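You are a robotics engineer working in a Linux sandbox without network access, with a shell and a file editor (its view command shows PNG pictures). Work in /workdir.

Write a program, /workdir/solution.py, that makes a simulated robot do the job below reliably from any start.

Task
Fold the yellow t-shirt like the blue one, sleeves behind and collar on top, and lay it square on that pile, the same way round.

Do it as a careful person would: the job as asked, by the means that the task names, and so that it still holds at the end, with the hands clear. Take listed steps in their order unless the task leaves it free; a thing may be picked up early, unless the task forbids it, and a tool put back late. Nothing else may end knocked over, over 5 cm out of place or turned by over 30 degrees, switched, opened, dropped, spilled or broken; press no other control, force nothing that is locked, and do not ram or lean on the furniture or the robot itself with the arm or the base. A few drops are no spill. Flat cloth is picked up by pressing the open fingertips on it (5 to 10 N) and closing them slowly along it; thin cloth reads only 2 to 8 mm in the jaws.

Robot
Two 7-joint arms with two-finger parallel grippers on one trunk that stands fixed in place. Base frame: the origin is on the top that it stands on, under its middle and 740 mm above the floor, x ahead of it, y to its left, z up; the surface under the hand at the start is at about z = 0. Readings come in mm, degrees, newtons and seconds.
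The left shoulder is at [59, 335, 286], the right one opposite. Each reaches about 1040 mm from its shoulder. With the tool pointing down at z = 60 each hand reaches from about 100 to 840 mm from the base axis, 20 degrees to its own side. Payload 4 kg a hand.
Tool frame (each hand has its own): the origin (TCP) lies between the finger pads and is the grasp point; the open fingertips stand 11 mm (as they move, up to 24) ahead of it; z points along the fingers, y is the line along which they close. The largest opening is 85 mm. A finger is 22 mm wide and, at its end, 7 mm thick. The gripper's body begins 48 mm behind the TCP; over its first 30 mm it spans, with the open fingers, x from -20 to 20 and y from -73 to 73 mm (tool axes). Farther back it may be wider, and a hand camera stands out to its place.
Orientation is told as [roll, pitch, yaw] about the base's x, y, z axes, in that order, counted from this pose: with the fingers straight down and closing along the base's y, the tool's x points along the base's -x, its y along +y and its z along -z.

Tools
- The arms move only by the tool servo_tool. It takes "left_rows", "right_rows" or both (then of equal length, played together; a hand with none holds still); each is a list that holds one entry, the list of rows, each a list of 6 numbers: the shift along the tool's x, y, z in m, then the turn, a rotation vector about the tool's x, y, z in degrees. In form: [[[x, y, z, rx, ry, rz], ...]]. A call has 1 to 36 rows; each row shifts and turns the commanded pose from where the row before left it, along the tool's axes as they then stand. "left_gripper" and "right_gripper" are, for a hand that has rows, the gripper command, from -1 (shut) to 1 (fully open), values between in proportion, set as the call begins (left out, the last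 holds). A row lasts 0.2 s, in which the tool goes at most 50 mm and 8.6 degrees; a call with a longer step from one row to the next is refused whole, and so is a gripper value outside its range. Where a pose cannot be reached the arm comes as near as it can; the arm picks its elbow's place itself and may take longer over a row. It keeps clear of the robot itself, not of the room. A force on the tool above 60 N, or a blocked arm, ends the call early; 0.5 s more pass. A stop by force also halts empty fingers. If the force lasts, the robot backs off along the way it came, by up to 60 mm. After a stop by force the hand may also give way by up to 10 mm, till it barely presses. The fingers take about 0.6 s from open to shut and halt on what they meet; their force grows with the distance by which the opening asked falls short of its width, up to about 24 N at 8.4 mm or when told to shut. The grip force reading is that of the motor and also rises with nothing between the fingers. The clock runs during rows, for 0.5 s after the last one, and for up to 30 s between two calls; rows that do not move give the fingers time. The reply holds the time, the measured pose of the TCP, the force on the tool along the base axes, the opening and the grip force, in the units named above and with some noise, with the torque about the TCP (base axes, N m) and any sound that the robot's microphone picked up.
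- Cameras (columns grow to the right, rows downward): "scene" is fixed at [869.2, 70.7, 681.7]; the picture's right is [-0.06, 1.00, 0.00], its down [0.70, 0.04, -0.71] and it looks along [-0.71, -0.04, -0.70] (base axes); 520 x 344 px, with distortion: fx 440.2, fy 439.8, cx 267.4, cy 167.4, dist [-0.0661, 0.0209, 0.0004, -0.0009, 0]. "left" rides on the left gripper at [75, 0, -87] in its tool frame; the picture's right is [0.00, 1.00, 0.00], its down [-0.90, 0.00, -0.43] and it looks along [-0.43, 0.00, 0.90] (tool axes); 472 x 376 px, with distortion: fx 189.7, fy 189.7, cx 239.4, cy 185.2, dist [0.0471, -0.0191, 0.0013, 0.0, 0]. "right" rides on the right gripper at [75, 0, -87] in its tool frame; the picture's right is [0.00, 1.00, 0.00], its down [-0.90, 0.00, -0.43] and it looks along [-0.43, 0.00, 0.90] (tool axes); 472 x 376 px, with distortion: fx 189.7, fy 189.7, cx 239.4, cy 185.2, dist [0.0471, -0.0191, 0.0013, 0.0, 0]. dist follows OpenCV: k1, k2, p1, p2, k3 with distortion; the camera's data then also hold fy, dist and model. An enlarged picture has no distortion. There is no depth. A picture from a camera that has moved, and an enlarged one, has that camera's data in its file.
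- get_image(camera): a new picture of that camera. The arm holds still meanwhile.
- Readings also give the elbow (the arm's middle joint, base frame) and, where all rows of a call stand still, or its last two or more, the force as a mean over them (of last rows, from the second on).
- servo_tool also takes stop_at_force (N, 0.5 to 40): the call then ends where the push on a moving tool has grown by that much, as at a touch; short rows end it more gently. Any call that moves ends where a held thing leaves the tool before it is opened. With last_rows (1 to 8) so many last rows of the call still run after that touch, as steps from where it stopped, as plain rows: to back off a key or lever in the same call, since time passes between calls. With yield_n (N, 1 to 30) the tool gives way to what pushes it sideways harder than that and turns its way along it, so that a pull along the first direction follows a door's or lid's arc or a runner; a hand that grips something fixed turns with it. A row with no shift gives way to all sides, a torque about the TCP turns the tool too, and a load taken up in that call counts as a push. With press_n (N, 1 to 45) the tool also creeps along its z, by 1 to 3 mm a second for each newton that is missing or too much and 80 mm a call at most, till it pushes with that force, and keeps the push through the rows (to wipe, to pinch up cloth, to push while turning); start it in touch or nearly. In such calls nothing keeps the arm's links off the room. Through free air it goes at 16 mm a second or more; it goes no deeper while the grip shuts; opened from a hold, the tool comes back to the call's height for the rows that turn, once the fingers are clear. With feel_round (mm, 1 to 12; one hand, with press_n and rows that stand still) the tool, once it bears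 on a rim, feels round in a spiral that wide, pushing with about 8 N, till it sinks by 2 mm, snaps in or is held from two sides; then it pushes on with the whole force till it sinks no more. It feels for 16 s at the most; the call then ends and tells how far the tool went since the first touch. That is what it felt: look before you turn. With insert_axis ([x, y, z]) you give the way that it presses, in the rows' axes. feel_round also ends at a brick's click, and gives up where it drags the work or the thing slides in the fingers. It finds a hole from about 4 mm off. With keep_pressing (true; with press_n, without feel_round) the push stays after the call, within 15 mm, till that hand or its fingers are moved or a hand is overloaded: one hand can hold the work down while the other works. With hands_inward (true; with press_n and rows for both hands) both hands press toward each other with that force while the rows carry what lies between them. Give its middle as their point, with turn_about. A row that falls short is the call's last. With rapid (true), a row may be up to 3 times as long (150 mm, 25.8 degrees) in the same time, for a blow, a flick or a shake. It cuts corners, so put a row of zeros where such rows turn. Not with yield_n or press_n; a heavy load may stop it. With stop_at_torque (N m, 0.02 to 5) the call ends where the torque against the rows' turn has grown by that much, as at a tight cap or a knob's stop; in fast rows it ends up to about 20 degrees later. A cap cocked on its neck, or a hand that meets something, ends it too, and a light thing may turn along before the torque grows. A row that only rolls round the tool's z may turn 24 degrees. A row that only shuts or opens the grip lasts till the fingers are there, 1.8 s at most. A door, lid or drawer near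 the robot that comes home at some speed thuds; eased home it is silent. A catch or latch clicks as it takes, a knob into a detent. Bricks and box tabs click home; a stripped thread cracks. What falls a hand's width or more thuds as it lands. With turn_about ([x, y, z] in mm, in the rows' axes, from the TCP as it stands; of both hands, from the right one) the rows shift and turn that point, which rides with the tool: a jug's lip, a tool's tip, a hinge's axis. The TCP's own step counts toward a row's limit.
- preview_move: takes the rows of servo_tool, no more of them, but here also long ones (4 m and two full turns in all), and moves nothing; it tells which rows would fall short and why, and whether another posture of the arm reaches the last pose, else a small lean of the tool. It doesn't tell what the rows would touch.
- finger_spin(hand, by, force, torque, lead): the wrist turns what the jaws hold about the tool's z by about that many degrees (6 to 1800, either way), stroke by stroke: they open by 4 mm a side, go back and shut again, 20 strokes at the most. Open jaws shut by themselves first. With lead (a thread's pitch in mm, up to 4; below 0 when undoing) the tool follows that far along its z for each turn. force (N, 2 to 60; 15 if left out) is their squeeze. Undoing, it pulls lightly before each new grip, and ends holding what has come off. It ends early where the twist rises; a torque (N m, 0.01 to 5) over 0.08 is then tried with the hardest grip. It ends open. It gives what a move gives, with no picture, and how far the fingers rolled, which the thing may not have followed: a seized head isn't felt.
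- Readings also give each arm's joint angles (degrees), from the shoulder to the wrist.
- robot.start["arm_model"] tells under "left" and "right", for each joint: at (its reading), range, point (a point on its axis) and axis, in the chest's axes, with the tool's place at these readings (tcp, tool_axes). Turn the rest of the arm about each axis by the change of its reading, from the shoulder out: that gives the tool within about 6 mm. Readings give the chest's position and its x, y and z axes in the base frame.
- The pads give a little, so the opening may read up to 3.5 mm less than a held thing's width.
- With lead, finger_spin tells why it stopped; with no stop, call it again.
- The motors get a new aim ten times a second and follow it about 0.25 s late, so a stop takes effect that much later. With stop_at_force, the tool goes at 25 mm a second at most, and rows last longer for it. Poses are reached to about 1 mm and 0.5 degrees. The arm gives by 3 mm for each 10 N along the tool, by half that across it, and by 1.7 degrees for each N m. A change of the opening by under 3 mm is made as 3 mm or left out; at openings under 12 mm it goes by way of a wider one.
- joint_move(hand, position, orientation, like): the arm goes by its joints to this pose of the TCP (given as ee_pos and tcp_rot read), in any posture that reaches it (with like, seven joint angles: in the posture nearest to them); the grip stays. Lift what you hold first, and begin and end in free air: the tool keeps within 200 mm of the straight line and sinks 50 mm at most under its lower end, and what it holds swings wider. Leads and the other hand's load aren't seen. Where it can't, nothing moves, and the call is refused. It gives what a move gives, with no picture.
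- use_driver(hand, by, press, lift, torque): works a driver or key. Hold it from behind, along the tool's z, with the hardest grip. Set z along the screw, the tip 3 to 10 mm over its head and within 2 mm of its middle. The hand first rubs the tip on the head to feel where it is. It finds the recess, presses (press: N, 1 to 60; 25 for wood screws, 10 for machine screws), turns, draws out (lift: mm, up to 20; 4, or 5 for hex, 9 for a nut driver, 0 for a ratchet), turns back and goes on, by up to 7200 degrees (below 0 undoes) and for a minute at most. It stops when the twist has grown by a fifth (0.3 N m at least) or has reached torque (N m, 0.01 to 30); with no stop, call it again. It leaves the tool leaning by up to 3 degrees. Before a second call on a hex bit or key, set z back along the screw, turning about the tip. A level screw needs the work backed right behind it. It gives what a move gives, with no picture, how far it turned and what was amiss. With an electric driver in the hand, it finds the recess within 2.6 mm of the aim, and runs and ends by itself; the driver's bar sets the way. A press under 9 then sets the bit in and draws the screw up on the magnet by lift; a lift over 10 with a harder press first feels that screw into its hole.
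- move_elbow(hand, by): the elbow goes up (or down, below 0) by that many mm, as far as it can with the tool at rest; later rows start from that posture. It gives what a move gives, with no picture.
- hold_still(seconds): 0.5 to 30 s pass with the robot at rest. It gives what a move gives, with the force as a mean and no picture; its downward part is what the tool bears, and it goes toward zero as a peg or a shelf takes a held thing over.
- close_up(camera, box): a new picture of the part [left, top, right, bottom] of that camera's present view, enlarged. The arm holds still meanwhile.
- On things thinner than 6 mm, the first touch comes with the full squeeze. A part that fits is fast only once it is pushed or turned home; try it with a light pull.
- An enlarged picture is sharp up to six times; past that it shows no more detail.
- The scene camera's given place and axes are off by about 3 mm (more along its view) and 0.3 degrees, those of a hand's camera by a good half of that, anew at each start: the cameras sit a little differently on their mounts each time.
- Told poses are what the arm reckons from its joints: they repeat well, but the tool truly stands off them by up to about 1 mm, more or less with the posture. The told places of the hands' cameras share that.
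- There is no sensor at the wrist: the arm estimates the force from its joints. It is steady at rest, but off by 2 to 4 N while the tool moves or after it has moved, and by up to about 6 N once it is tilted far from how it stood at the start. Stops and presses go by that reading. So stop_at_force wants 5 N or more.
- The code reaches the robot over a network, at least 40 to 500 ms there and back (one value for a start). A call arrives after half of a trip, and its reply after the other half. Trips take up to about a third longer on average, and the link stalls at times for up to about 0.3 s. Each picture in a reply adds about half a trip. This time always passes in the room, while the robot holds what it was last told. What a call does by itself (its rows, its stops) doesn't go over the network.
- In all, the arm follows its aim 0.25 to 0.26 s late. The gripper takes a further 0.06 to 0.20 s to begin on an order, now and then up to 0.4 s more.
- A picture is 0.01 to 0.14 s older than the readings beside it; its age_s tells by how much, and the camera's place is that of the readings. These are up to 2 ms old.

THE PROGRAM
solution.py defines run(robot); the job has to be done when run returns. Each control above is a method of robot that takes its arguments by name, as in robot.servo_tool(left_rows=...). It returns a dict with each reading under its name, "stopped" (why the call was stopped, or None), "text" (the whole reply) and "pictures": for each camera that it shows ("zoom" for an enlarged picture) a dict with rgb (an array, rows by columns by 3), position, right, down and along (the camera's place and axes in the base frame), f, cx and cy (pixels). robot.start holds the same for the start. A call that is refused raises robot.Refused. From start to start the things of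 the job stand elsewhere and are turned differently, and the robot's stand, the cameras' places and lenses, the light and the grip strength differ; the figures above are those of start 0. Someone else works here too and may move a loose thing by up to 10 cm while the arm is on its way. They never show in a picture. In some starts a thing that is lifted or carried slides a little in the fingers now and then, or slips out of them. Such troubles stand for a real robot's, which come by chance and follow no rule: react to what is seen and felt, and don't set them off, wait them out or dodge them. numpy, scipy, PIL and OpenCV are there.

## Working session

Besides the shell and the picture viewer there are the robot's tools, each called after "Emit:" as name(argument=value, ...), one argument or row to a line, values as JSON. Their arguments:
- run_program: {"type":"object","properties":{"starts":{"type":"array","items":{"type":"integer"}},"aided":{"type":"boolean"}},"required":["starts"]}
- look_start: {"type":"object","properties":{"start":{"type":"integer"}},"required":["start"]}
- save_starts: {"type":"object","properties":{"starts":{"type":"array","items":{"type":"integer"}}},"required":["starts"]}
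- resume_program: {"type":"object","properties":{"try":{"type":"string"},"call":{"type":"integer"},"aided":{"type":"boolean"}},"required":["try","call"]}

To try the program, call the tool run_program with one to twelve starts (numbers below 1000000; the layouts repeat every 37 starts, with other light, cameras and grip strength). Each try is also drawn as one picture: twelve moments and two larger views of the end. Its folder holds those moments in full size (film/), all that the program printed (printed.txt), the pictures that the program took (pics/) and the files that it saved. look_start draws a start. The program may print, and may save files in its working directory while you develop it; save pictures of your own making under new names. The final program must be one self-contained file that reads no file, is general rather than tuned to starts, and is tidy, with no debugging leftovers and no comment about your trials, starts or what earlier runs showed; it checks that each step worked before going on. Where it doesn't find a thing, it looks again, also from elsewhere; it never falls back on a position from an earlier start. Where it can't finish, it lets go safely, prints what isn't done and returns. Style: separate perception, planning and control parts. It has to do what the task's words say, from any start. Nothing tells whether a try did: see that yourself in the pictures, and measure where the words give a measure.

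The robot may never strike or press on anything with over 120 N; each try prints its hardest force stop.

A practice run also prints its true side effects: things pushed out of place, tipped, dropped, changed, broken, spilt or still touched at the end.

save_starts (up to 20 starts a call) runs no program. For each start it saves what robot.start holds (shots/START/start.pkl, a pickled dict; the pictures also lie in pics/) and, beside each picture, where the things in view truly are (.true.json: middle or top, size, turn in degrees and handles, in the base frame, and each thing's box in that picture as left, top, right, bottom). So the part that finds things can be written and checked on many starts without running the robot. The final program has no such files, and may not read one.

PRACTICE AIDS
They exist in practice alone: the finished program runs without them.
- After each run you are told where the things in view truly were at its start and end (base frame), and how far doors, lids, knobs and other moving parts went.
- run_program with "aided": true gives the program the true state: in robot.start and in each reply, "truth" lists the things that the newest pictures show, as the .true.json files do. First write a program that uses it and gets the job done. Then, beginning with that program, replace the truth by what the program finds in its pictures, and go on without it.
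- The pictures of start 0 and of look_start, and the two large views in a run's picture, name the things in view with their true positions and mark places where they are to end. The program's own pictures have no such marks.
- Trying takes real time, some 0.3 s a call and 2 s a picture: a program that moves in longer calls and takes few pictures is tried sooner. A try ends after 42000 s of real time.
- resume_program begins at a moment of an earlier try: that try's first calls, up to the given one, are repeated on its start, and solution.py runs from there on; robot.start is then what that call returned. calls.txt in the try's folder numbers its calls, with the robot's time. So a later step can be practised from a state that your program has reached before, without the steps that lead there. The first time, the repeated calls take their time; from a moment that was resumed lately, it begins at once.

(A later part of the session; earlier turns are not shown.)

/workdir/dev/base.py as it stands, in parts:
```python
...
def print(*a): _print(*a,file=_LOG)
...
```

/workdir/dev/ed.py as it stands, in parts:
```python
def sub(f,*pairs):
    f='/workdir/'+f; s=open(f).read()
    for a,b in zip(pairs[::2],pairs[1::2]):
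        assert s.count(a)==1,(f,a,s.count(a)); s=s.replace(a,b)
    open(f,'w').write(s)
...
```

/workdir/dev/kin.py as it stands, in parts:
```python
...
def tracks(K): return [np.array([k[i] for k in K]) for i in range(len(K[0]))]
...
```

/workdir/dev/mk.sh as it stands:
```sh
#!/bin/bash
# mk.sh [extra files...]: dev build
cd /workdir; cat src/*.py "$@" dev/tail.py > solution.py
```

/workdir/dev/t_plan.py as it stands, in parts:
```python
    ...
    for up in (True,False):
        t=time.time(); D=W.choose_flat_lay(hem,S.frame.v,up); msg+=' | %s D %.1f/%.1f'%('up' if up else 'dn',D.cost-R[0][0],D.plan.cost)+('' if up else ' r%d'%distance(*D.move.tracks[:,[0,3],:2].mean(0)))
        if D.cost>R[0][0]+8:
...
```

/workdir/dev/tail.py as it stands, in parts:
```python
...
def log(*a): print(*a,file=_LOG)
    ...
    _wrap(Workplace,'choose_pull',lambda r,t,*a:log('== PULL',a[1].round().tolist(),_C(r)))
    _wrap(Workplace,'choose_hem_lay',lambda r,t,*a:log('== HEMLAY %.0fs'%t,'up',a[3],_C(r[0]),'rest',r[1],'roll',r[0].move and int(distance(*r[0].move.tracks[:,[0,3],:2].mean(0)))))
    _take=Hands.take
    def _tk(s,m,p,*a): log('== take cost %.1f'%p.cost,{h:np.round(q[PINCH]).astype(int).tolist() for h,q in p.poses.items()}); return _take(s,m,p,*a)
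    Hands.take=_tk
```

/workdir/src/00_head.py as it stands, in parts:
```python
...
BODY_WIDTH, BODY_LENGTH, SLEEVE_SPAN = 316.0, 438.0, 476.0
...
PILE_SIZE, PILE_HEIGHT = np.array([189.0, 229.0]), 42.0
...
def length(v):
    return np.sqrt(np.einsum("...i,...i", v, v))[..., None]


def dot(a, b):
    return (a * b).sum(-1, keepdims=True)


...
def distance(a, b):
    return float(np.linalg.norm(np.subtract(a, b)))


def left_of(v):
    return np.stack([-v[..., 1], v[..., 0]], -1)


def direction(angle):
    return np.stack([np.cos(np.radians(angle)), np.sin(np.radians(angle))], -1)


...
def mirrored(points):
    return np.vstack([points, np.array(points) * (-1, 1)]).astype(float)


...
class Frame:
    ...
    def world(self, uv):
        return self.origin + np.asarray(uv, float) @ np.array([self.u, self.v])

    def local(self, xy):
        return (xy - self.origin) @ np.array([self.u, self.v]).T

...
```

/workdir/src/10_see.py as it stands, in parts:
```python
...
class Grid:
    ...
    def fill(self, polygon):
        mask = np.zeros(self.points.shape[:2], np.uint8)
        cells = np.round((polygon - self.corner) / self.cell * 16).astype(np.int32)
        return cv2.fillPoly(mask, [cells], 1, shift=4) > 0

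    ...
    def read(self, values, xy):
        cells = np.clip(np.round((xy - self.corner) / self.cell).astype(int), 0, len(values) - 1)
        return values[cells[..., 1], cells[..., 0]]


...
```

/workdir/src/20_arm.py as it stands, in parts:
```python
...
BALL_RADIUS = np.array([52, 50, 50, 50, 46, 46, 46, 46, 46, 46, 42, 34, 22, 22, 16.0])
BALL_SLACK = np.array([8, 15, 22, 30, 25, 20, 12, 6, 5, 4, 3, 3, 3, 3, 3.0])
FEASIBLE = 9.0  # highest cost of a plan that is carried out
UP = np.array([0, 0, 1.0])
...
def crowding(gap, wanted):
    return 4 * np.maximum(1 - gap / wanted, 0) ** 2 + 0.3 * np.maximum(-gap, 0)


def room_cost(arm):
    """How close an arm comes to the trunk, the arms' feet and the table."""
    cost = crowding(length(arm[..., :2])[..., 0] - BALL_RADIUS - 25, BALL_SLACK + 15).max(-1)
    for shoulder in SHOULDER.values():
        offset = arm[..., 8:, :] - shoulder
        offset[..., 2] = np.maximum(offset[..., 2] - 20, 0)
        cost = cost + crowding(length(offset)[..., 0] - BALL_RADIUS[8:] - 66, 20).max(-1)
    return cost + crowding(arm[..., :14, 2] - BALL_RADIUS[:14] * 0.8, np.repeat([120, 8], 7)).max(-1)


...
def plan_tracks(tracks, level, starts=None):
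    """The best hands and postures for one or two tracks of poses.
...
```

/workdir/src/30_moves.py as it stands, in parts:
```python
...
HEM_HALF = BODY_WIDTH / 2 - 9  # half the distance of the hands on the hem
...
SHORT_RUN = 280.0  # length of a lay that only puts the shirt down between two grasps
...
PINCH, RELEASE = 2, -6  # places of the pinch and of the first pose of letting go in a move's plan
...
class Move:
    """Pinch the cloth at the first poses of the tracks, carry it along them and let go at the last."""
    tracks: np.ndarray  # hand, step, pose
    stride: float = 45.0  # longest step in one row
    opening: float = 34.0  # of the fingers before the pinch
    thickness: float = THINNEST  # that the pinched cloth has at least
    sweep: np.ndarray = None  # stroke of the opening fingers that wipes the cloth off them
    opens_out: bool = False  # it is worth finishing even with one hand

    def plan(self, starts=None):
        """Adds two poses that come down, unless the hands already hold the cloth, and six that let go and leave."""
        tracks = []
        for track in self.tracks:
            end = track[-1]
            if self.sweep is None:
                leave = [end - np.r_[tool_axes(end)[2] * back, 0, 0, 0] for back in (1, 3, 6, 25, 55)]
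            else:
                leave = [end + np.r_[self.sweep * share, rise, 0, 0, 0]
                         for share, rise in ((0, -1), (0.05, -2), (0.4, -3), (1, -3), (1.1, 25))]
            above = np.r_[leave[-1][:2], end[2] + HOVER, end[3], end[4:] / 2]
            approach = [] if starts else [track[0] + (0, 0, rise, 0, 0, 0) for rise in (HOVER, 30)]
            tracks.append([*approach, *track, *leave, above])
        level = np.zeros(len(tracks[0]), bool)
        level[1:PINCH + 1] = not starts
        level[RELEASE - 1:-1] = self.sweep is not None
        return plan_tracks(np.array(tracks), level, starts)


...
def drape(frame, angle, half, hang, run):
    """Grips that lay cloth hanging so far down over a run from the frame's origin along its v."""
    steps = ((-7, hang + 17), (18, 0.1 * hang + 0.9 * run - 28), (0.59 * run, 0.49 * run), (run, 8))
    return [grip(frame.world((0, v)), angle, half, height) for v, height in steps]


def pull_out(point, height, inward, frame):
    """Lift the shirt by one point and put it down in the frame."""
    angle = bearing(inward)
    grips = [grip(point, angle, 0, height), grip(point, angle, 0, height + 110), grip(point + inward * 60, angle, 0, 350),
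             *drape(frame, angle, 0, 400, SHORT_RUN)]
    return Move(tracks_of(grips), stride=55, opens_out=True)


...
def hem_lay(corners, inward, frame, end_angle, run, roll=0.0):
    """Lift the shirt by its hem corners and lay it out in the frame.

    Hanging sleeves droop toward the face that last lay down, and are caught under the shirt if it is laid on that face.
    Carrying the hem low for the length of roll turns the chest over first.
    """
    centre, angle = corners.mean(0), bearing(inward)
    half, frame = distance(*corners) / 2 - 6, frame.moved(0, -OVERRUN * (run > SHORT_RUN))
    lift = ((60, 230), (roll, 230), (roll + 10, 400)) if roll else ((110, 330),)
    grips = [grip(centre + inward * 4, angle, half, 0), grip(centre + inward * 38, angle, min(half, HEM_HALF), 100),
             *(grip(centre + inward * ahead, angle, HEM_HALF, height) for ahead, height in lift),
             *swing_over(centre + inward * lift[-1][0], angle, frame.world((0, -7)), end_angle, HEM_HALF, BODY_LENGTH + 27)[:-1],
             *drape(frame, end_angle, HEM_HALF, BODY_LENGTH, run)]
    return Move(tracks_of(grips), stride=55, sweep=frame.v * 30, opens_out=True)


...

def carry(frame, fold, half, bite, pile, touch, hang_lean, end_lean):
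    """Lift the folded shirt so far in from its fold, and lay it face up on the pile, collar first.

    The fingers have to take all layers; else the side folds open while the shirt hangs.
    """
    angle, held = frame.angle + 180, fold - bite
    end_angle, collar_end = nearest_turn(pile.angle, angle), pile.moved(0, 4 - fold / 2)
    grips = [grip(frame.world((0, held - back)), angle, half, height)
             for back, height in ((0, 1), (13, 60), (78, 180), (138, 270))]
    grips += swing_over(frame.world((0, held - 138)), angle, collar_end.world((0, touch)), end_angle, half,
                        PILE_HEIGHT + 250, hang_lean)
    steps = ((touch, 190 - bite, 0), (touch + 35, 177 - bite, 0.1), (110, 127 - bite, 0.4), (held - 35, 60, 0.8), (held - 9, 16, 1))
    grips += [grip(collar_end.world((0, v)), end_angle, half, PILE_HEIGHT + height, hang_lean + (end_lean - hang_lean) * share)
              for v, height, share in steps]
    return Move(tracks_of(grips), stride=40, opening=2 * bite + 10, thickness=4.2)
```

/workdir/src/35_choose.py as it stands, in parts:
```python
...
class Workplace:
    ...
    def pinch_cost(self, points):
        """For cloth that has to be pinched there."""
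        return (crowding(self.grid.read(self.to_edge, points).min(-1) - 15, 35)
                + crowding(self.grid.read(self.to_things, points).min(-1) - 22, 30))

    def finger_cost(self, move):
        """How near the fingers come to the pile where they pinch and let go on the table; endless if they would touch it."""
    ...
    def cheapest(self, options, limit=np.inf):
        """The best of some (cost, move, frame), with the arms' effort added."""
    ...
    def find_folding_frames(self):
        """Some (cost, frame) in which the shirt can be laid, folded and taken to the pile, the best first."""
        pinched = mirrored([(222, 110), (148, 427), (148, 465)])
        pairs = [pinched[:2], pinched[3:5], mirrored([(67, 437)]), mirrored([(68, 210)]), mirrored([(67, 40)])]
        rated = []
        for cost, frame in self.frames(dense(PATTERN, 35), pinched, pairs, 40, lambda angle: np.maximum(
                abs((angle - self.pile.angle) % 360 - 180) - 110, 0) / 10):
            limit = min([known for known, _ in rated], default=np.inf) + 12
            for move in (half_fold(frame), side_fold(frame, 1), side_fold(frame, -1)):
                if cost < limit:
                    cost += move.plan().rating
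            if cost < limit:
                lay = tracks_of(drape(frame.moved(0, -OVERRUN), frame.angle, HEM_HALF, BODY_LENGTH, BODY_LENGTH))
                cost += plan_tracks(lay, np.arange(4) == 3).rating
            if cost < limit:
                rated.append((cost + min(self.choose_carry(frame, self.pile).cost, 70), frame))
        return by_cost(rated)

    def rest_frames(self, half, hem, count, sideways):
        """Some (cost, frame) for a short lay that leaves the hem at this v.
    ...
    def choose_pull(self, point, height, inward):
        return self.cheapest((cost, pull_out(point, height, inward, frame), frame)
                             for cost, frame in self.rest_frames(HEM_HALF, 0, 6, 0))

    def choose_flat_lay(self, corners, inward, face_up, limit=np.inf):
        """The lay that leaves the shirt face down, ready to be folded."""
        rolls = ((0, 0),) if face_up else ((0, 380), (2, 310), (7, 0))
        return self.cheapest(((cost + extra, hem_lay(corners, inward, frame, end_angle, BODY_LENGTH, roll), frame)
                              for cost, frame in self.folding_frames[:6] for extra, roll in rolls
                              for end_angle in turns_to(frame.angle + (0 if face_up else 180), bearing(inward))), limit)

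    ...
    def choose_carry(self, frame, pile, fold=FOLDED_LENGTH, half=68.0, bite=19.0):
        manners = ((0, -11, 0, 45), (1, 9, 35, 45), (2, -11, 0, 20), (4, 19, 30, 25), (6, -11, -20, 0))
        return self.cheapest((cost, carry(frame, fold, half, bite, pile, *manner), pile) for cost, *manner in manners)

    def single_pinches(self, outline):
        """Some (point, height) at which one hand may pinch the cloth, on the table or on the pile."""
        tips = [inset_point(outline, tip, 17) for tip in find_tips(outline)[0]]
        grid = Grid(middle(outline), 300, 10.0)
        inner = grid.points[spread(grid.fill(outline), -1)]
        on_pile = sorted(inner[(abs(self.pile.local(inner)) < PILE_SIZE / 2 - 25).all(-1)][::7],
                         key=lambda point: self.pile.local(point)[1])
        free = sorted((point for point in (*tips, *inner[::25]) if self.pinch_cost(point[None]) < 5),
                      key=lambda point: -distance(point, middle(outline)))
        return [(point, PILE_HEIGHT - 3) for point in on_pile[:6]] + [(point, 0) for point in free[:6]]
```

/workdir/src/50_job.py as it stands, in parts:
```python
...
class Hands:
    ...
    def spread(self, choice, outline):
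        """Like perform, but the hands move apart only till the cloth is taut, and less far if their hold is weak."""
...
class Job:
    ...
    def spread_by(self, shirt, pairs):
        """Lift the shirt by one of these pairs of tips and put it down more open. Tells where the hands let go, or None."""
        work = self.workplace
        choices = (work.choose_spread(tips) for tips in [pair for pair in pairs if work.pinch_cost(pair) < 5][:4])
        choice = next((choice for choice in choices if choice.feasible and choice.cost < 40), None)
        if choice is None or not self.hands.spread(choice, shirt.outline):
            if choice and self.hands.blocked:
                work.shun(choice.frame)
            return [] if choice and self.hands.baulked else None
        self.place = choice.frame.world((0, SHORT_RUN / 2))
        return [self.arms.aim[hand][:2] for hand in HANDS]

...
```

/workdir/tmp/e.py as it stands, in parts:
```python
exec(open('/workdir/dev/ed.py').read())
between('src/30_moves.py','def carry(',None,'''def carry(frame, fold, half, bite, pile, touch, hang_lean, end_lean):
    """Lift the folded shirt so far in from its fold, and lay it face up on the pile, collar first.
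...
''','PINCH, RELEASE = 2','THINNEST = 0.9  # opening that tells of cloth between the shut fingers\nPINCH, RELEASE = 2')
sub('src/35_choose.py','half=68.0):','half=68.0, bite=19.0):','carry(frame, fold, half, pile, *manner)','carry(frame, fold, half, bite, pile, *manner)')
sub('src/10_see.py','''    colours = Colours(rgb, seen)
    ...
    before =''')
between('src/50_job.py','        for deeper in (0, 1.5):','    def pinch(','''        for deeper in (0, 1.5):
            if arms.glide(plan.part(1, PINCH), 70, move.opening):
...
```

View /workdir/tmp/a.png

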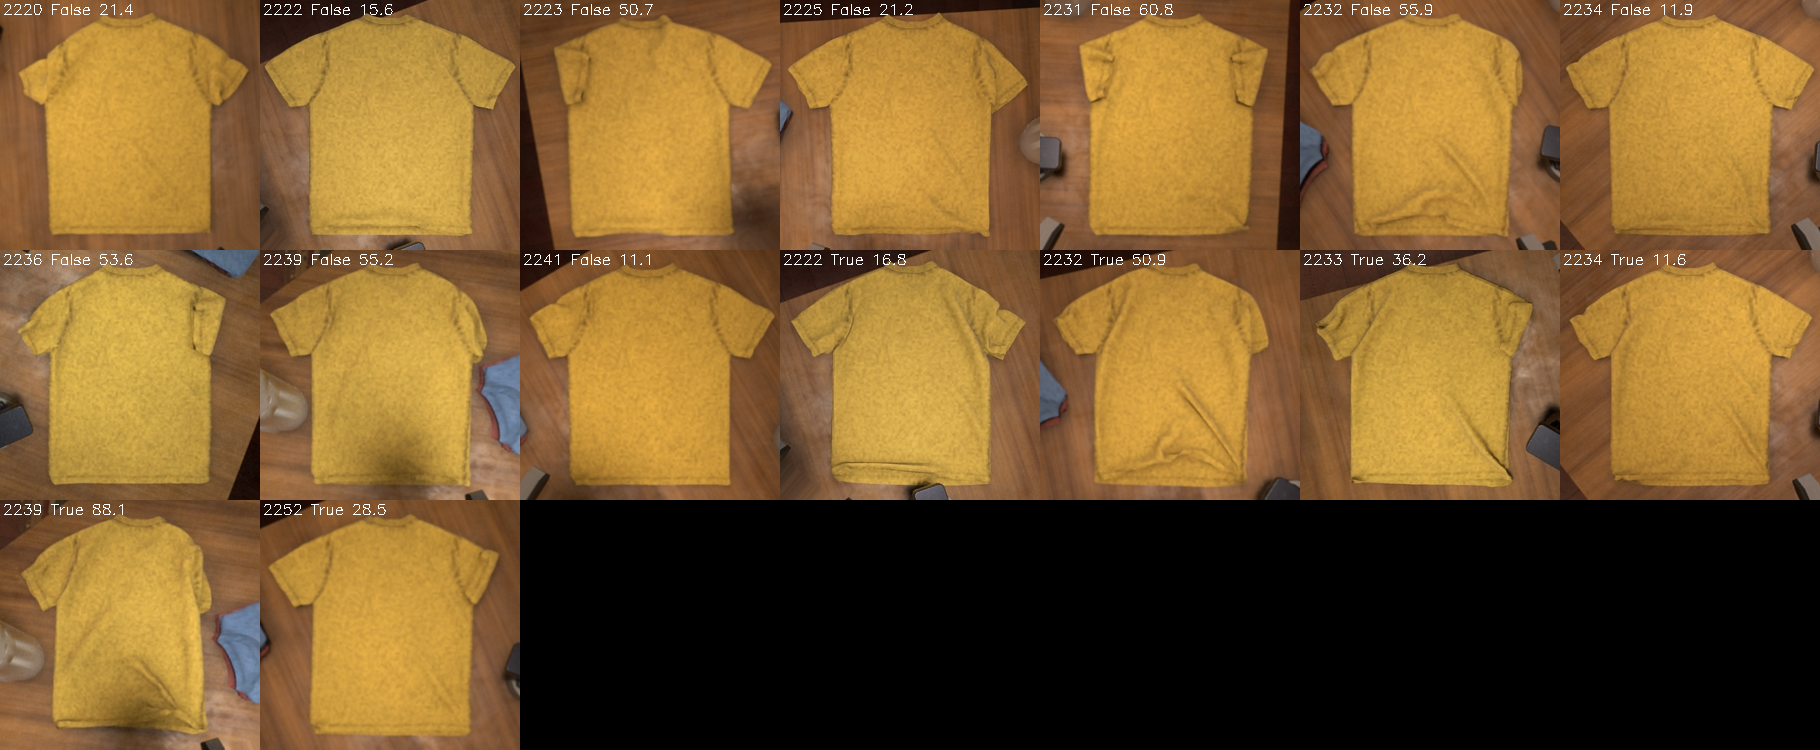

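```bash
cd /workdir && python3 dev/shakes.py tmp/a.png 6 2.2 $(for s in 2222 2232 2233 2234 2239 2252 2220 2223 2225 2231 2236 2241; do echo runs/034_start$s:2-2; done); grep -h 'HEMLAY' runs/03[34]_start*/log.txt | awk '{print $4,$5,$NF}' | sort | uniq -c | sort -k3,3 -k4n | awk '{printf "%s:%s(%s) ",$3,$4,$1}'
```

```text
False:375(3) False:376(17) True:73(1) True:74(1) True:84(1) True:127(1) True:128(1) True:129(1) True:158(1) True:177(1) True:187(1) True:196(1) 
```

View /workdir/tmp/a.png

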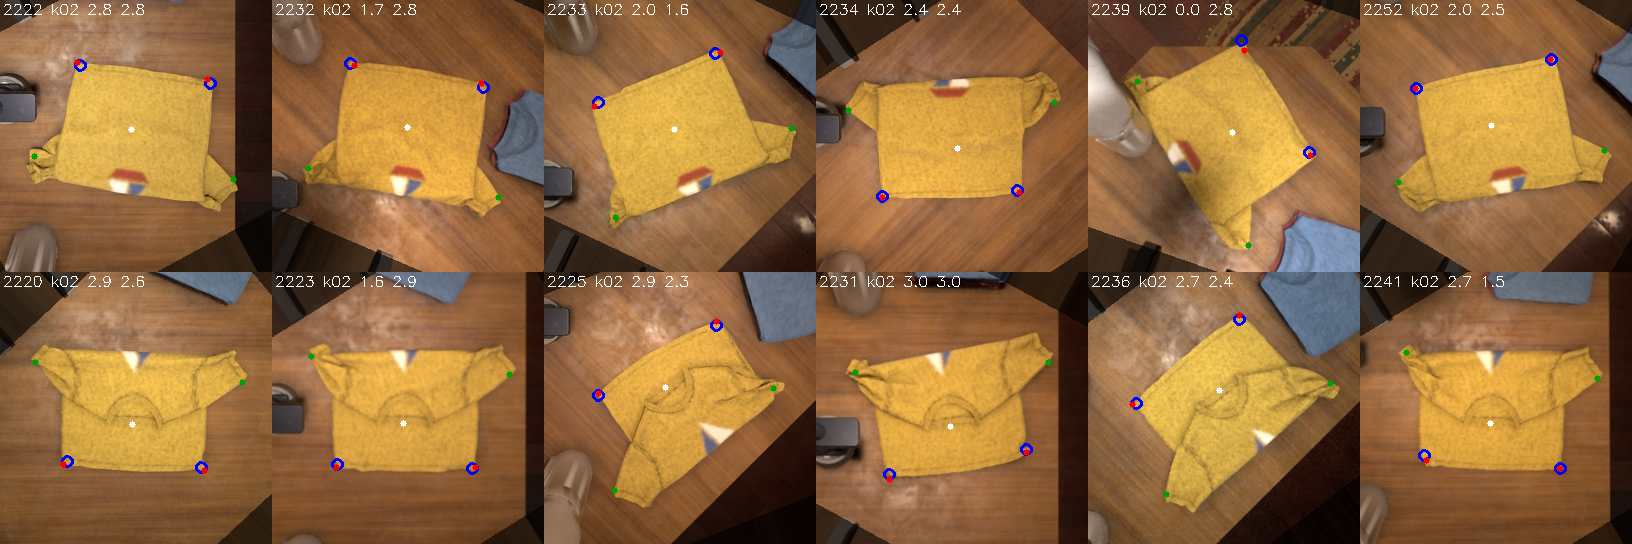

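```bash
cd /workdir && cat dev/ed.py && cat > tmp/e1.py <<'EOF'
import sys; sys.path.insert(0,'dev')
from ed import *
sub('src/20_arm.py','''    cost = crowding(length(arm[..., :2])[..., 0] - BALL_RADIUS - 25, BALL_SLACK + 15).max(-1)
''','''    trunk = np.where(arm[..., 2] < 65, 85, 25)
    cost = crowding(length(arm[..., :2])[..., 0] - BALL_RADIUS - trunk, BALL_SLACK + 15).max(-1)
''')
sub('src/30_moves.py','''    opens_out: bool = False  # it is worth finishing even with one hand
''','''    opens_out: bool = False  # it is worth finishing even with one hand
    stiffness: tuple = ()  # at the last steps: how far the cloth stands off for each degree that a hand leans
''')
sub('src/30_moves.py','''        return plan_tracks(np.array(tracks), level, starts)
''','''        plan = plan_tracks(np.array(tracks), level, starts)
        for poses in plan.poses.values() if self.stiffness else ():
            laying = poses[RELEASE - len(self.stiffness):RELEASE]
            closing = left_of(direction(laying[:, 3]))
            shifts = closing * dot(closing, laying[:, 4:]) * np.array(self.stiffness)[:, None]
            laying[:, :2] -= shifts
            poses[RELEASE:, :2] -= shifts[-1]
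        return plan
''')
sub('src/30_moves.py','def carry(frame, fold, half, bite, pile, touch, hang_lean, end_lean):','def carry(frame, fold, half, bite, pile, hang_lean, end_lean):')
sub('src/30_moves.py','collar_end.world((0, touch))','collar_end.world((0, -11))')
sub('src/30_moves.py','''    steps = ((touch, 190 - bite, 0), (touch + 35, 177 - bite, 0.1), (110, 127 - bite, 0.4), (held - 35, 60, 0.8), (held - 9, 16, 1))
''','''    steps = ((-11, 190 - bite, 0), (22, 177 - bite, 0.1), (102, 127 - bite, 0.4), (held - 45, 60, 0.8), (held - 16, 16, 1))
''')
sub('src/30_moves.py','opening=2 * bite + 10, thickness=4.2)','opening=2 * bite + 10, thickness=4.2,\n                stiffness=(0.57, 0.57, 0.55, 0.45, 0.28, 0.15))')
sub('src/35_choose.py','manners = ((0, -11, 0, 45), (1, 9, 35, 45), (2, -11, 0, 20), (4, 19, 30, 25), (6, -11, -20, 0))','manners = ((0, 0, 45), (1, 35, 45), (2, 0, 20), (4, 30, 25), (6, -20, 0))')
sub('src/30_moves.py','''    Hanging sleeves droop toward the face that last lay down, and are caught under the shirt if it is laid on that face.
    Carrying the hem low for the length of roll turns the chest over first.
''','''    Hanging sleeves droop toward the face that was underneath as they left the table, and are caught under the shirt
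    if it is laid on that face. So the hem is first carried low for the length of roll, till the chest is uppermost:
    inward if the shirt lies face down, outward (below 0) if it lies face up.
''')
sub('src/30_moves.py','''    lift = ((60, 230), (roll, 230), (roll + 10, 400)) if roll else ((110, 330),)
''','''    lift = (((60, 230), (roll, 230), (roll + 10, 400)) if roll > 0 else
            ((roll / 3, 200), (roll, 270), (roll, 400)) if roll else ((110, 330),))
''')
sub('src/35_choose.py','rolls = ((0, 0),) if face_up else ((0, 380), (2, 310), (7, 0))','rolls = ((0, -170), (1.5, -100), (4, 0)) if face_up else ((0, 380), (2, 310), (7, 0))')
sub('src/30_moves.py','''             *drape(frame, angle, 0, 400, SHORT_RUN)]''','''             *drape(frame, angle, 0, BODY_LENGTH, BODY_LENGTH + 15)]''')
sub('src/35_choose.py','''        return self.cheapest((cost, pull_out(point, height, inward, frame), frame)
                             for cost, frame in self.rest_frames(HEM_HALF, 0, 6, 0))
''','''        return self.cheapest((cost / 4, pull_out(point, height, inward, frame), frame) for cost, frame in self.folding_frames[:6])
''')
sub('src/50_job.py','''                self.place = choice.frame.world((0, SHORT_RUN / 2))
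                return [self.arms.aim[hand][:2] for hand in choice.plan.poses]''','''                self.place = choice.frame.world((0, BODY_LENGTH / 2))
                return [self.arms.aim[hand][:2] for hand in choice.plan.poses]''')
sub('src/35_choose.py','''        inner = grid.points[spread(grid.fill(outline), -1)]
        on_pile = sorted(inner[(abs(self.pile.local(inner)) < PILE_SIZE / 2 - 25).all(-1)][::7],
                         key=lambda point: self.pile.local(point)[1])
''','''        inner, deep = (grid.points[spread(grid.fill(outline), -cells)] for cells in (1, 4))
        on_pile = sorted(deep[(abs(self.pile.local(deep)) < PILE_SIZE / 2 - 25).all(-1)][::7],
                         key=lambda point: self.pile.local(point)[1])
''')
sub('dev/tail.py',"int(distance(*r[0].move.tracks[:,[0,3],:2].mean(0)))))","int(np.diff(r[0].move.tracks[:,[0,3],:2].mean(0),axis=0)[0]@a[2])))")
sub('dev/tail.py',"for h,q in p.poses.items()}); return","for h,q in p.poses.items()}); m.stiffness and log('  CARRY',[[int(q[i,4:]@direction(m.tracks[0,-1,3]-90)) for i in(RELEASE-5,RELEASE-1)] for q in p.poses.values()]); return")
sub('dev/t_plan.py',"('' if up else ' r%d'%distance(*D.move.tracks[:,[0,3],:2].mean(0)))","' r%d'%(np.diff(D.move.tracks[:,[0,3],:2].mean(0),axis=0)[0]@S.frame.v)")
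EOF
python3 tmp/e1.py && (OMP_NUM_THREADS=1 python3 dev/t_plan.py 0 1 2 3 5 6 7 8 9 10 11 12 13 14 15 16 17 > tmp/tp1.txt 2>&1 & OMP_NUM_THREADS=1 python3 dev/t_plan.py 18 19 20 21 22 23 24 25 26 27 28 29 30 31 32 34 36 > tmp/tp2.txt 2>&1; wait); cat tmp/tp1.txt tmp/tp2.txt | sed 's/ | tips 0.0//; s/\[[ 0-9]*\]$//'
```

```text
def sub(f,*pairs):
    f='/workdir/'+f; s=open(f).read()
    for a,b in zip(pairs[::2],pairs[1::2]):
        assert s.count(a)==1,(f,a,s.count(a)); s=s.replace(a,b)
    open(f,'w').write(s)
def between(f,a,b,new):
    f='/workdir/'+f; s=open(f).read(); i=s.index(a); j=s.index(b,i) if b else len(s); open(f,'w').write(s[:i]+new+s[j:])
0 F 0.9 [ 351. -229.] 70 S 0.0/0.3 90 | up D 0.3/1.1 r-174 | dn D 0.3/1.0 r376 
1 F 12.1 [431. 467.] 235 S 0.8/0.8 55 | up D 14.3/5.7 r199 G 7.8/1.8 295 | dn D 5.1/4.5 r376 
2 F 15.7 [ 492. -224.] 155 S 0.3/0.9 260 | up D 2.5/2.9 r-174 | dn D 1.3/1.9 r375 
3 F 2.8 [ 268. -263.] 80 S 0.2/0.9 90 | up D 0.2/0.8 r-174 | dn D 1.3/2.3 r376 
5 F 9.2 [ 458. -323.] 130 S 1.5/1.9 55 | up D 7.8/3.8 r225 | dn D 6.0/4.8 r376 
6 F 2.3 [ 275. -278.] 85 S 0.2/0.8 90 | up D 0.4/1.3 r-174 | dn D 1.0/2.0 r376 
7 F 9.6 [431. 443.] 235 | tips 0.2 S 0.9/1.3 295 | up D 13.3/5.1 r249 G 6.3/2.8 300 | dn D 8.7/5.5 r376 
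8 F 3.5 [ 275. -326.] 85 S 0.1/0.8 90 | up D 0.2/0.8 r-174 | dn D 0.7/1.7 r376 
9 F 0.9 [ 359. -242.] 85 S 0.0/0.3 90 | up D 0.1/0.6 r-174 | dn D 0.8/1.8 r376 
10 F 1.5 [ 441. -145.] 110 S 0.1/0.7 90 | up D 1.7/2.5 r-174 | dn D 0.7/1.7 r376 
11 F 10.5 [251. 302.] 275 S 0.7/1.5 100 | up D 1.6/2.5 r-174 | dn D 1.0/2.0 r375 
12 F 3.3 [ 351. -211.] 105 S 0.5/1.1 70 | up D 7.8/2.9 r153 | dn D 0.1/0.7 r375 
13 F 3.7 [ 391. -153.] 120 S 0.6/1.3 290 | up D 13.3/6.1 r197 G 3.1/1.6 270 | dn D 0.6/1.5 r376 
14 F 5.6 [ 381. -205.] 110 | tips 2.9 S 0.8/1.8 270 | up D 1.3/2.3 r-174 | dn D 0.7/1.6 r376 
15 F 13.4 [ 419. -359.] 125 S 2.0/2.3 55 | up D 22.0/7.1 r-103 G 8.8/2.1 40 | dn D 7.7/4.9 r376 
16 F 3.3 [ 333. -181.] 110 S 1.8/2.0 310 | up D 3.9/2.6 r-104 | dn D 0.4/1.3 r376 
17 F 0.5 [ 371. -242.] 85 S 0.0/0.2 90 | up D 0.1/0.6 r-174 | dn D 1.1/2.1 r376 
18 F 2.0 [ 509. -257.] 145 S 0.3/1.1 90 | up D 1.6/2.5 r-174 | dn D 0.9/1.9 r376 
19 F 13.9 [422. 443.] 230 S 4.6/3.1 210 | up D 5.6/4.7 r-173 | dn D 22.5/6.1 r171 G 6.2/1.8 40 
20 F 1.4 [463.  81.] 240 S 0.2/0.9 90 | up D 1.1/2.1 r-174 | dn D 0.3/1.0 r376 
21 F 3.5 [ 485. -281.] 145 S 0.1/0.7 90 | up D 3.0/3.5 r-174 | dn D 1.4/2.4 r376 
22 F 12.9 [ 251. -230.] 85 S 0.3/0.9 260 | up D 0.5/1.1 r-174 | dn D 2.0/2.8 r375 
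23 F 2.0 [620. -31.] 175 S 0.0/0.2 90 | up D 0.3/1.1 r-174 | dn D 0.2/1.0 r376 
24 F 3.5 [ 275. -290.] 85 S 0.2/0.9 90 | up D 0.2/0.9 r-174 | dn D 1.1/2.1 r376 
25 F 3.4 [323. 254.] 275 S 0.0/0.3 90 | up D 1.0/2.0 r-174 | dn D 0.1/0.7 r376 
26 F 2.1 [ 275. -266.] 85 S 0.1/0.8 90 | up D 0.5/1.4 r-174 | dn D 0.5/1.4 r376 
27 F 1.7 [ 316. -287.] 80 S 0.1/0.7 90 | up D 0.3/1.0 r-174 | dn D 0.6/1.6 r376 
28 F 15.9 [ 492. -224.] 155 S 0.5/1.3 100 | up D 0.9/1.9 r-174 | dn D 3.7/3.9 r375 
29 F 2.2 [458.  90.] 245 S 0.0/0.2 90 | up D 0.7/1.5 r-174 | dn D 0.9/1.8 r376 
30 F 0.6 [ 316. -263.] 80 S 0.0/0.0 270 | up D 0.8/1.8 r-174 | dn D 0.3/1.0 r376 
31 F 14.6 [ 431. -347.] 125 S 0.7/0.8 60 | up D 12.3/6.4 r-104 G 6.2/3.3 305 | dn D 3.5/3.4 r375 
32 F 2.3 [ 356. -215.] 100 S 0.1/0.7 275 | up D 4.8/3.5 r-104 | dn D 0.8/1.7 r375 
34 F 25.6 [326. 186.] 245 S 0.3/0.9 260 | up D 0.5/1.4 r-174 | dn D 3.7/3.9 r375 
36 F 3.0 [ 268. -287.] 80 S 0.2/1.0 90 | up D 0.1/0.6 r-174 | dn D 1.1/2.1 r376 
```

```bash
cd /workdir && cat > tmp/e2.py <<'EOF'
import sys; sys.path.insert(0,'dev')
from ed import *
sub('src/35_choose.py','''                + crowding(self.grid.read(self.to_things, points).min(-1) - 22, 30))
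''','''                + crowding(self.grid.read(self.to_things, points).min(-1) - 22, 30)
                + crowding(length(points)[..., 0].min(-1) - TRUNK_FOOT - 16, 18))
''')
sub('src/35_choose.py','pinched = mirrored([(222, 110), (148, 427), (148, 465)])','pinched = mirrored([(222, 110), (148, 427), (148, 465), (70, 440)])')
sub('src/35_choose.py','pinched[:2], pinched[3:5],','pinched[:2], pinched[4:6],')
sub('src/20_arm.py','trunk = np.where(arm[..., 2] < 65, 85, 25)','trunk = np.where(arm[..., 2] < 65, TRUNK_FOOT, 25)')
sub('src/20_arm.py','FEASIBLE = 9.0','TRUNK_FOOT = 85.0  # radius round the trunk that the arms keep the fingers out of, close to the table\nFEASIBLE = 9.0')
EOF
python3 tmp/e2.py && (OMP_NUM_THREADS=1 python3 dev/t_plan.py 2 11 22 28 34 35 > tmp/tp1.txt 2>&1 & OMP_NUM_THREADS=1 python3 dev/t_plan.py 4 1 15 19 31 14 > tmp/tp2.txt 2>&1; wait); cat tmp/tp1.txt tmp/tp2.txt | sed 's/ | tips 0.0//; s/\[[ 0-9]*\]$//'; python3 -c "
import cv2,numpy as np
cv2.imwrite('tmp/a.png',cv2.resize(np.vstack([cv2.imread('tmp/m2.jpg')[:,:1200],cv2.imread('tmp/m4.jpg')[:,:1200]]),None,fx=1.4,fy=1.4))"
```

```text
2 F 15.0 [ 480. -224.] 155 S 0.3/0.9 260 | up D 3.1/3.5 r-174 | dn D 2.0/1.9 r375 
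11 F 10.3 [ 256. -299.] 80 S 0.7/1.5 100 | up D 0.3/1.1 r-174 | dn D 1.2/2.0 r375 
22 F 13.1 [258. 291.] 270 S 0.3/0.9 260 | up D 0.3/1.1 r-174 | dn D 3.2/2.8 r375 
28 F 13.5 [277. 206.] 265 S 0.5/1.3 100 | up D 3.0/2.1 r-174 | dn D 5.8/4.0 r375 
34 F 13.6 [277. 206.] 265 S 0.3/0.9 260 | up D 3.7/2.8 r-174 | dn D 2.6/1.8 r375 
35 F 64.3 [449. 407.] 225 S 28.5/6.8 315 | up D 75.9/9.9 r277 G 33.6/2.2 305 | dn D 74.5/8.9 r282 G 28.1/2.2 305 
4 F 78.7 [ 355. -129.] 120 S 3.6/2.7 155 | up D 3.3/3.6 r-174 | dn D 15.8/4.7 r35 G 4.1/0.9 290 
1 F 11.5 [ 410. -371.] 130 S 0.8/0.8 55 | up D 11.0/5.3 r233 G 3.2/1.6 300 | dn D 3.3/3.6 r376 
15 F 11.0 [ 410. -371.] 130 S 2.0/2.3 55 | up D 13.2/6.9 r-103 G 5.6/3.6 300 | dn D 3.0/3.5 r376 
19 F 13.9 [422. 443.] 230 S 4.6/3.1 210 | up D 5.6/4.7 r-173 | dn D 21.4/6.7 r306 G 6.2/1.8 40 
31 F 8.3 [ 437. -347.] 135 S 0.7/0.8 60 | up D 11.1/5.3 r226 | dn D 1.7/2.6 r375 
14 F 5.6 [ 381. -205.] 110 | tips 2.9 S 0.8/1.8 270 | up D 1.3/2.3 r-174 | dn D 0.7/1.6 r376 
```

View /workdir/tmp/a.png

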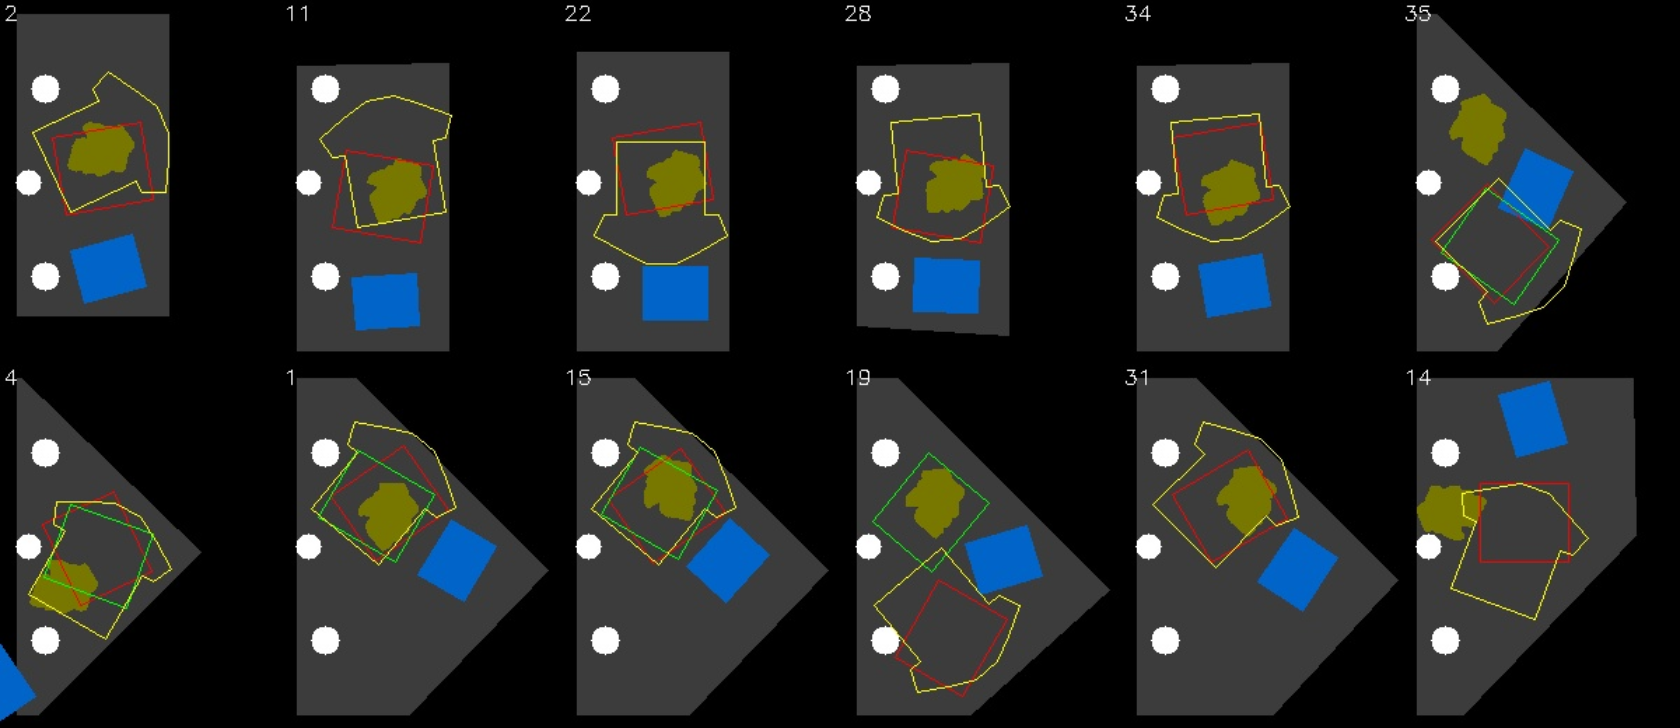

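```bash
cd /workdir
dev/mk.sh && python3 -c "print([2257+l for l in (2,11,12,14,19,22,28,34,13,32,1,15)], 2257%37)"
```

```text
[2259, 2268, 2269, 2271, 2276, 2279, 2285, 2291, 2270, 2289, 2258, 2272] 0
```

Emit:
run_program(
  starts=[2259,2268,2269,2271,2276,2279,2285,2291,2270,2289,2258,2272],
  aided=true,
)

```text
start 2259: the program ran to its end; ended at 346 s after 112 calls; force stops 0; side effects: none; picture: runs/035_start2259/film.png
truly, at the start (base frame, mm): yellow t-shirt middle [257.0, -110.0, 31.0], its own corners (two of the hem, then the upper outer ends) [[281.0, -89.0, 2.0], [252.0, -93.0, 1.0], [162.0, -61.0, 1.0], [316.0, -197.0, 2.0]], the middle of its top edge [231.0, -155.0, 2.0], 21% lying open
truly, at the end (base frame, mm): yellow t-shirt middle [305.0, 306.0, 55.0], its own corners (two of the hem, then the upper outer ends) [[223.0, 315.0, 54.0], [225.0, 360.0, 46.0], [246.0, 276.0, 58.0], [260.0, 348.0, 59.0]], the middle of its top edge [190.0, 329.0, 43.0], 27% lying open; folded blue t-shirt middle [285.0, 308.0, 31.0], turned 75.0 degrees; folded red t-shirt middle [278.0, 319.0, 10.0], turned 72.0 degrees
The yellow shirt lies folded on the pile.

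start 2268: the program ran to its end; ended at 308 s after 113 calls; force stops 0; side effects: none; picture: runs/035_start2268/film.png
truly, at the start (base frame, mm): yellow t-shirt middle [315.0, 33.0, 31.0], its own corners (two of the hem, then the upper outer ends) [[347.0, 36.0, 2.0], [321.0, 50.0, 1.0], [267.0, 128.0, 1.0], [312.0, -71.0, 2.0]], the middle of its top edge [268.0, 11.0, 2.0], 21% lying open; folded blue t-shirt middle [276.0, 425.0, 31.0], turned 86.0 degrees
truly, at the end (base frame, mm): yellow t-shirt middle [285.0, 418.0, 60.0], its own corners (two of the hem, then the upper outer ends) [[217.0, 398.0, 45.0], [207.0, 453.0, 55.0], [234.0, 415.0, 61.0], [225.0, 415.0, 63.0]], the middle of its top edge [181.0, 430.0, 43.0], 27% lying open; folded blue t-shirt middle [276.0, 425.0, 31.0], turned 86.0 degrees; folded red t-shirt middle [266.0, 438.0, 10.0], turned 83.0 degrees
The yellow shirt lies folded on the pile.

start 2269: the program ran to its end; ended at 308 s after 112 calls; force stops 0; side effects: none; picture: runs/035_start2269/film.png
truly, at the start (base frame, mm): yellow t-shirt middle [341.0, -167.0, 31.0], its own corners (two of the hem, then the upper outer ends) [[367.0, -185.0, 2.0], [356.0, -157.0, 1.0], [364.0, -63.0, 1.0], [272.0, -246.0, 2.0]], the middle of its top edge [290.0, -154.0, 2.0], 21% lying open; folded blue t-shirt middle [591.0, 104.0, 31.0], turned 69.0 degrees; folded red t-shirt middle [585.0, 116.0, 10.0], turned 66.0 degrees
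truly, at the end (base frame, mm): yellow t-shirt middle [604.0, 96.0, 55.0], its own corners (two of the hem, then the upper outer ends) [[532.0, 95.0, 59.0], [538.0, 160.0, 54.0], [560.0, 72.0, 51.0], [601.0, 138.0, 55.0]], the middle of its top edge [486.0, 132.0, 43.0], 29% lying open
The yellow shirt lies folded on the pile.

start 2271: the program ran to its end; ended at 480 s after 183 calls; force stops 0; side effects: child tee is still touched; picture: runs/035_start2271/film.png
truly, at the start (base frame, mm): yellow t-shirt middle [80.0, -134.0, 31.0], its own corners (two of the hem, then the upper outer ends) [[61.0, -160.0, 2.0], [89.0, -149.0, 1.0], [183.0, -162.0, 1.0], [5.0, -61.0, 2.0]], the middle of its top edge [96.0, -84.0, 2.0], 21% lying open; folded blue t-shirt middle [372.0, -454.0, 31.0], turned -16.0 degrees; folded red t-shirt middle [384.0, -449.0, 10.0], turned -18.0 degrees
truly, at the end (base frame, mm): yellow t-shirt middle [356.0, -50.0, 8.0], its own corners (two of the hem, then the upper outer ends) [[185.0, 124.0, 6.0], [510.0, 133.0, 2.0], [531.0, -107.0, 12.0], [149.0, -127.0, 1.0]], the middle of its top edge [364.0, -20.0, 6.0], 63% lying open
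Beginning again: the folded shirt is not square
dev limit

start 2276: the program ran to its end; ended at 286 s after 99 calls; force stops 0; side effects: none; picture: runs/035_start2276/film.png
truly, at the start (base frame, mm): yellow t-shirt middle [245.0, -158.0, 31.0], its own corners (two of the hem, then the upper outer ends) [[275.0, -169.0, 2.0], [257.0, -145.0, 1.0], [242.0, -52.0, 1.0], [197.0, -251.0, 2.0]], the middle of its top edge [192.0, -157.0, 2.0], 21% lying open; folded blue t-shirt middle [482.0, 48.0, 31.0], turned 74.0 degrees; folded red t-shirt middle [477.0, 61.0, 10.0], turned 72.0 degrees
truly, at the end (base frame, mm): yellow t-shirt middle [489.0, 33.0, 56.0], its own corners (two of the hem, then the upper outer ends) [[413.0, 16.0, 52.0], [416.0, 101.0, 50.0], [438.0, 11.0, 52.0], [423.0, 55.0, 64.0]], the middle of its top edge [374.0, 66.0, 43.0], 28% lying open
The yellow shirt lies folded on the pile.

start 2279: the program ran to its end; ended at 285 s after 111 calls; force stops 0; side effects: none; picture: runs/035_start2279/film.png
truly, at the start (base frame, mm): yellow t-shirt middle [313.0, 6.0, 31.0], its own corners (two of the hem, then the upper outer ends) [[346.0, 7.0, 2.0], [320.0, 22.0, 1.0], [271.0, 104.0, 1.0], [304.0, -98.0, 2.0]], the middle of its top edge [265.0, -13.0, 2.0], 21% lying open
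truly, at the end (base frame, mm): yellow t-shirt middle [321.0, 390.0, 55.0], its own corners (two of the hem, then the upper outer ends) [[247.0, 342.0, 60.0], [253.0, 437.0, 55.0], [284.0, 406.0, 46.0], [266.0, 387.0, 71.0]], the middle of its top edge [201.0, 389.0, 43.0], 30% lying open; folded blue t-shirt middle [310.0, 393.0, 31.0], turned 90.0 degrees; folded red t-shirt middle [300.0, 403.0, 10.0], turned 87.0 degrees
The yellow shirt lies folded on the pile.

start 2285: the program ran to its end; ended at 343 s after 135 calls; force stops 0; side effects: none; picture: runs/035_start2285/film.png
truly, at the start (base frame, mm): yellow t-shirt middle [307.0, 14.0, 31.0], its own corners (two of the hem, then the upper outer ends) [[337.0, 27.0, 2.0], [307.0, 32.0, 1.0], [232.0, 90.0, 1.0], [336.0, -87.0, 2.0]], the middle of its top edge [268.0, -21.0, 2.0], 20% lying open; folded blue t-shirt middle [277.0, 368.0, 31.0], turned 91.0 degrees; folded red t-shirt middle [266.0, 376.0, 10.0], turned 89.0 degrees
truly, at the end (base frame, mm): yellow t-shirt middle [281.0, 364.0, 55.0], its own corners (two of the hem, then the upper outer ends) [[226.0, 249.0, 23.0], [224.0, 409.0, 52.0], [245.0, 362.0, 49.0], [189.0, 324.0, 51.0]], the middle of its top edge [157.0, 386.0, 36.0], 33% lying open; folded blue t-shirt middle [277.0, 368.0, 31.0], turned 91.0 degrees; folded red t-shirt middle [266.0, 376.0, 10.0], turned 89.0 degrees
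A move was broken off: stopped in row 5 (right hand): the held thing left the tool; the commanded pose is now the measured one
Beginning again: the folded shirt is not square
Not done: the yellow shirt is not folded and square on the pile, because the arms found no way to their next places

start 2291: the program ran to its end; ended at 311 s after 107 calls; force stops 0; side effects: none; picture: runs/035_start2291/film.png
truly, at the start (base frame, mm): yellow t-shirt middle [291.0, 42.0, 31.0], its own corners (two of the hem, then the upper outer ends) [[323.0, 45.0, 2.0], [296.0, 58.0, 1.0], [241.0, 136.0, 1.0], [290.0, -63.0, 2.0]], the middle of its top edge [244.0, 19.0, 2.0], 21% lying open; folded blue t-shirt middle [307.0, 367.0, 31.0], turned 80.0 degrees; folded red t-shirt middle [299.0, 381.0, 10.0], turned 77.0 degrees
truly, at the end (base frame, mm): yellow t-shirt middle [322.0, 368.0, 56.0], its own corners (two of the hem, then the upper outer ends) [[239.0, 328.0, 56.0], [262.0, 441.0, 52.0], [281.0, 408.0, 55.0], [256.0, 383.0, 64.0]], the middle of its top edge [198.0, 399.0, 43.0], 31% lying open; folded blue t-shirt middle [307.0, 367.0, 31.0], turned 80.0 degrees; folded red t-shirt middle [299.0, 381.0, 10.0], turned 77.0 degrees
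The yellow shirt lies folded on the pile.

start 2270: the program ran to its end; ended at 314 s after 111 calls; force stops 0; side effects: none; picture: runs/035_start2270/film.png
truly, at the start (base frame, mm): yellow t-shirt middle [227.0, 52.0, 31.0], its own corners (two of the hem, then the upper outer ends) [[257.0, 40.0, 2.0], [239.0, 64.0, 1.0], [227.0, 158.0, 1.0], [177.0, -40.0, 2.0]], the middle of its top edge [175.0, 54.0, 2.0], 21% lying open; folded blue t-shirt middle [591.0, 277.0, 31.0], turned 45.0 degrees; folded red t-shirt middle [590.0, 291.0, 10.0], turned 42.0 degrees
truly, at the end (base frame, mm): yellow t-shirt middle [605.0, 262.0, 55.0], its own corners (two of the hem, then the upper outer ends) [[523.0, 312.0, 54.0], [575.0, 363.0, 49.0], [565.0, 277.0, 58.0], [616.0, 307.0, 57.0]], the middle of its top edge [509.0, 334.0, 43.0], 29% lying open; folded blue t-shirt middle [591.0, 277.0, 31.0], turned 45.0 degrees; folded red t-shirt middle [590.0, 291.0, 10.0], turned 42.0 degrees
The yellow shirt lies folded on the pile.

start 2289: the program ran to its end; ended at 305 s after 113 calls; force stops 0; side effects: none; picture: runs/035_start2289/film.png
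truly, at the start (base frame, mm): yellow t-shirt middle [300.0, -19.0, 31.0], its own corners (two of the hem, then the upper outer ends) [[331.0, -28.0, 2.0], [311.0, -6.0, 1.0], [291.0, 87.0, 1.0], [257.0, -115.0, 2.0]], the middle of its top edge [248.0, -21.0, 2.0], 21% lying open; folded blue t-shirt middle [632.0, 125.0, 31.0], turned 45.0 degrees; folded red t-shirt middle [631.0, 139.0, 10.0], turned 42.0 degrees
truly, at the end (base frame, mm): yellow t-shirt middle [642.0, 109.0, 57.0], its own corners (two of the hem, then the upper outer ends) [[538.0, 109.0, 51.0], [652.0, 191.0, 53.0], [612.0, 129.0, 43.0], [620.0, 161.0, 67.0]], the middle of its top edge [536.0, 199.0, 43.0], 32% lying open
The yellow shirt lies folded on the pile.

start 2258: the program ran to its end; ended at 256 s after 99 calls; force stops 0; side effects: none; picture: runs/035_start2258/film.png
truly, at the start (base frame, mm): yellow t-shirt middle [290.0, -111.0, 31.0], its own corners (two of the hem, then the upper outer ends) [[322.0, -117.0, 2.0], [300.0, -96.0, 1.0], [271.0, -6.0, 1.0], [258.0, -211.0, 2.0]], the middle of its top edge [239.0, -119.0, 2.0], 21% lying open; folded blue t-shirt middle [532.0, 50.0, 31.0], turned 31.0 degrees; folded red t-shirt middle [535.0, 63.0, 10.0], turned 29.0 degrees
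truly, at the end (base frame, mm): yellow t-shirt middle [548.0, 47.0, 54.0], its own corners (two of the hem, then the upper outer ends) [[457.0, 88.0, 54.0], [542.0, 140.0, 54.0], [542.0, 112.0, 61.0], [556.0, 100.0, 60.0]], the middle of its top edge [484.0, 150.0, 43.0], 29% lying open
The yellow shirt lies folded on the pile.

start 2272: the program ran to its end; ended at 248 s after 99 calls; force stops 0; side effects: none; picture: runs/035_start2272/film.png
truly, at the start (base frame, mm): yellow t-shirt middle [300.0, -208.0, 31.0], its own corners (two of the hem, then the upper outer ends) [[319.0, -233.0, 2.0], [317.0, -203.0, 1.0], [354.0, -116.0, 1.0], [210.0, -262.0, 2.0]], the middle of its top edge [256.0, -180.0, 2.0], 21% lying open; folded blue t-shirt middle [498.0, 50.0, 31.0], turned 42.0 degrees; folded red t-shirt middle [499.0, 65.0, 10.0], turned 40.0 degrees
truly, at the end (base frame, mm): yellow t-shirt middle [512.0, 38.0, 53.0], its own corners (two of the hem, then the upper outer ends) [[426.0, 78.0, 49.0], [498.0, 132.0, 48.0], [440.0, 48.0, 51.0], [505.0, 105.0, 55.0]], the middle of its top edge [412.0, 108.0, 43.0], 30% lying open
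The yellow shirt lies folded on the pile.
```

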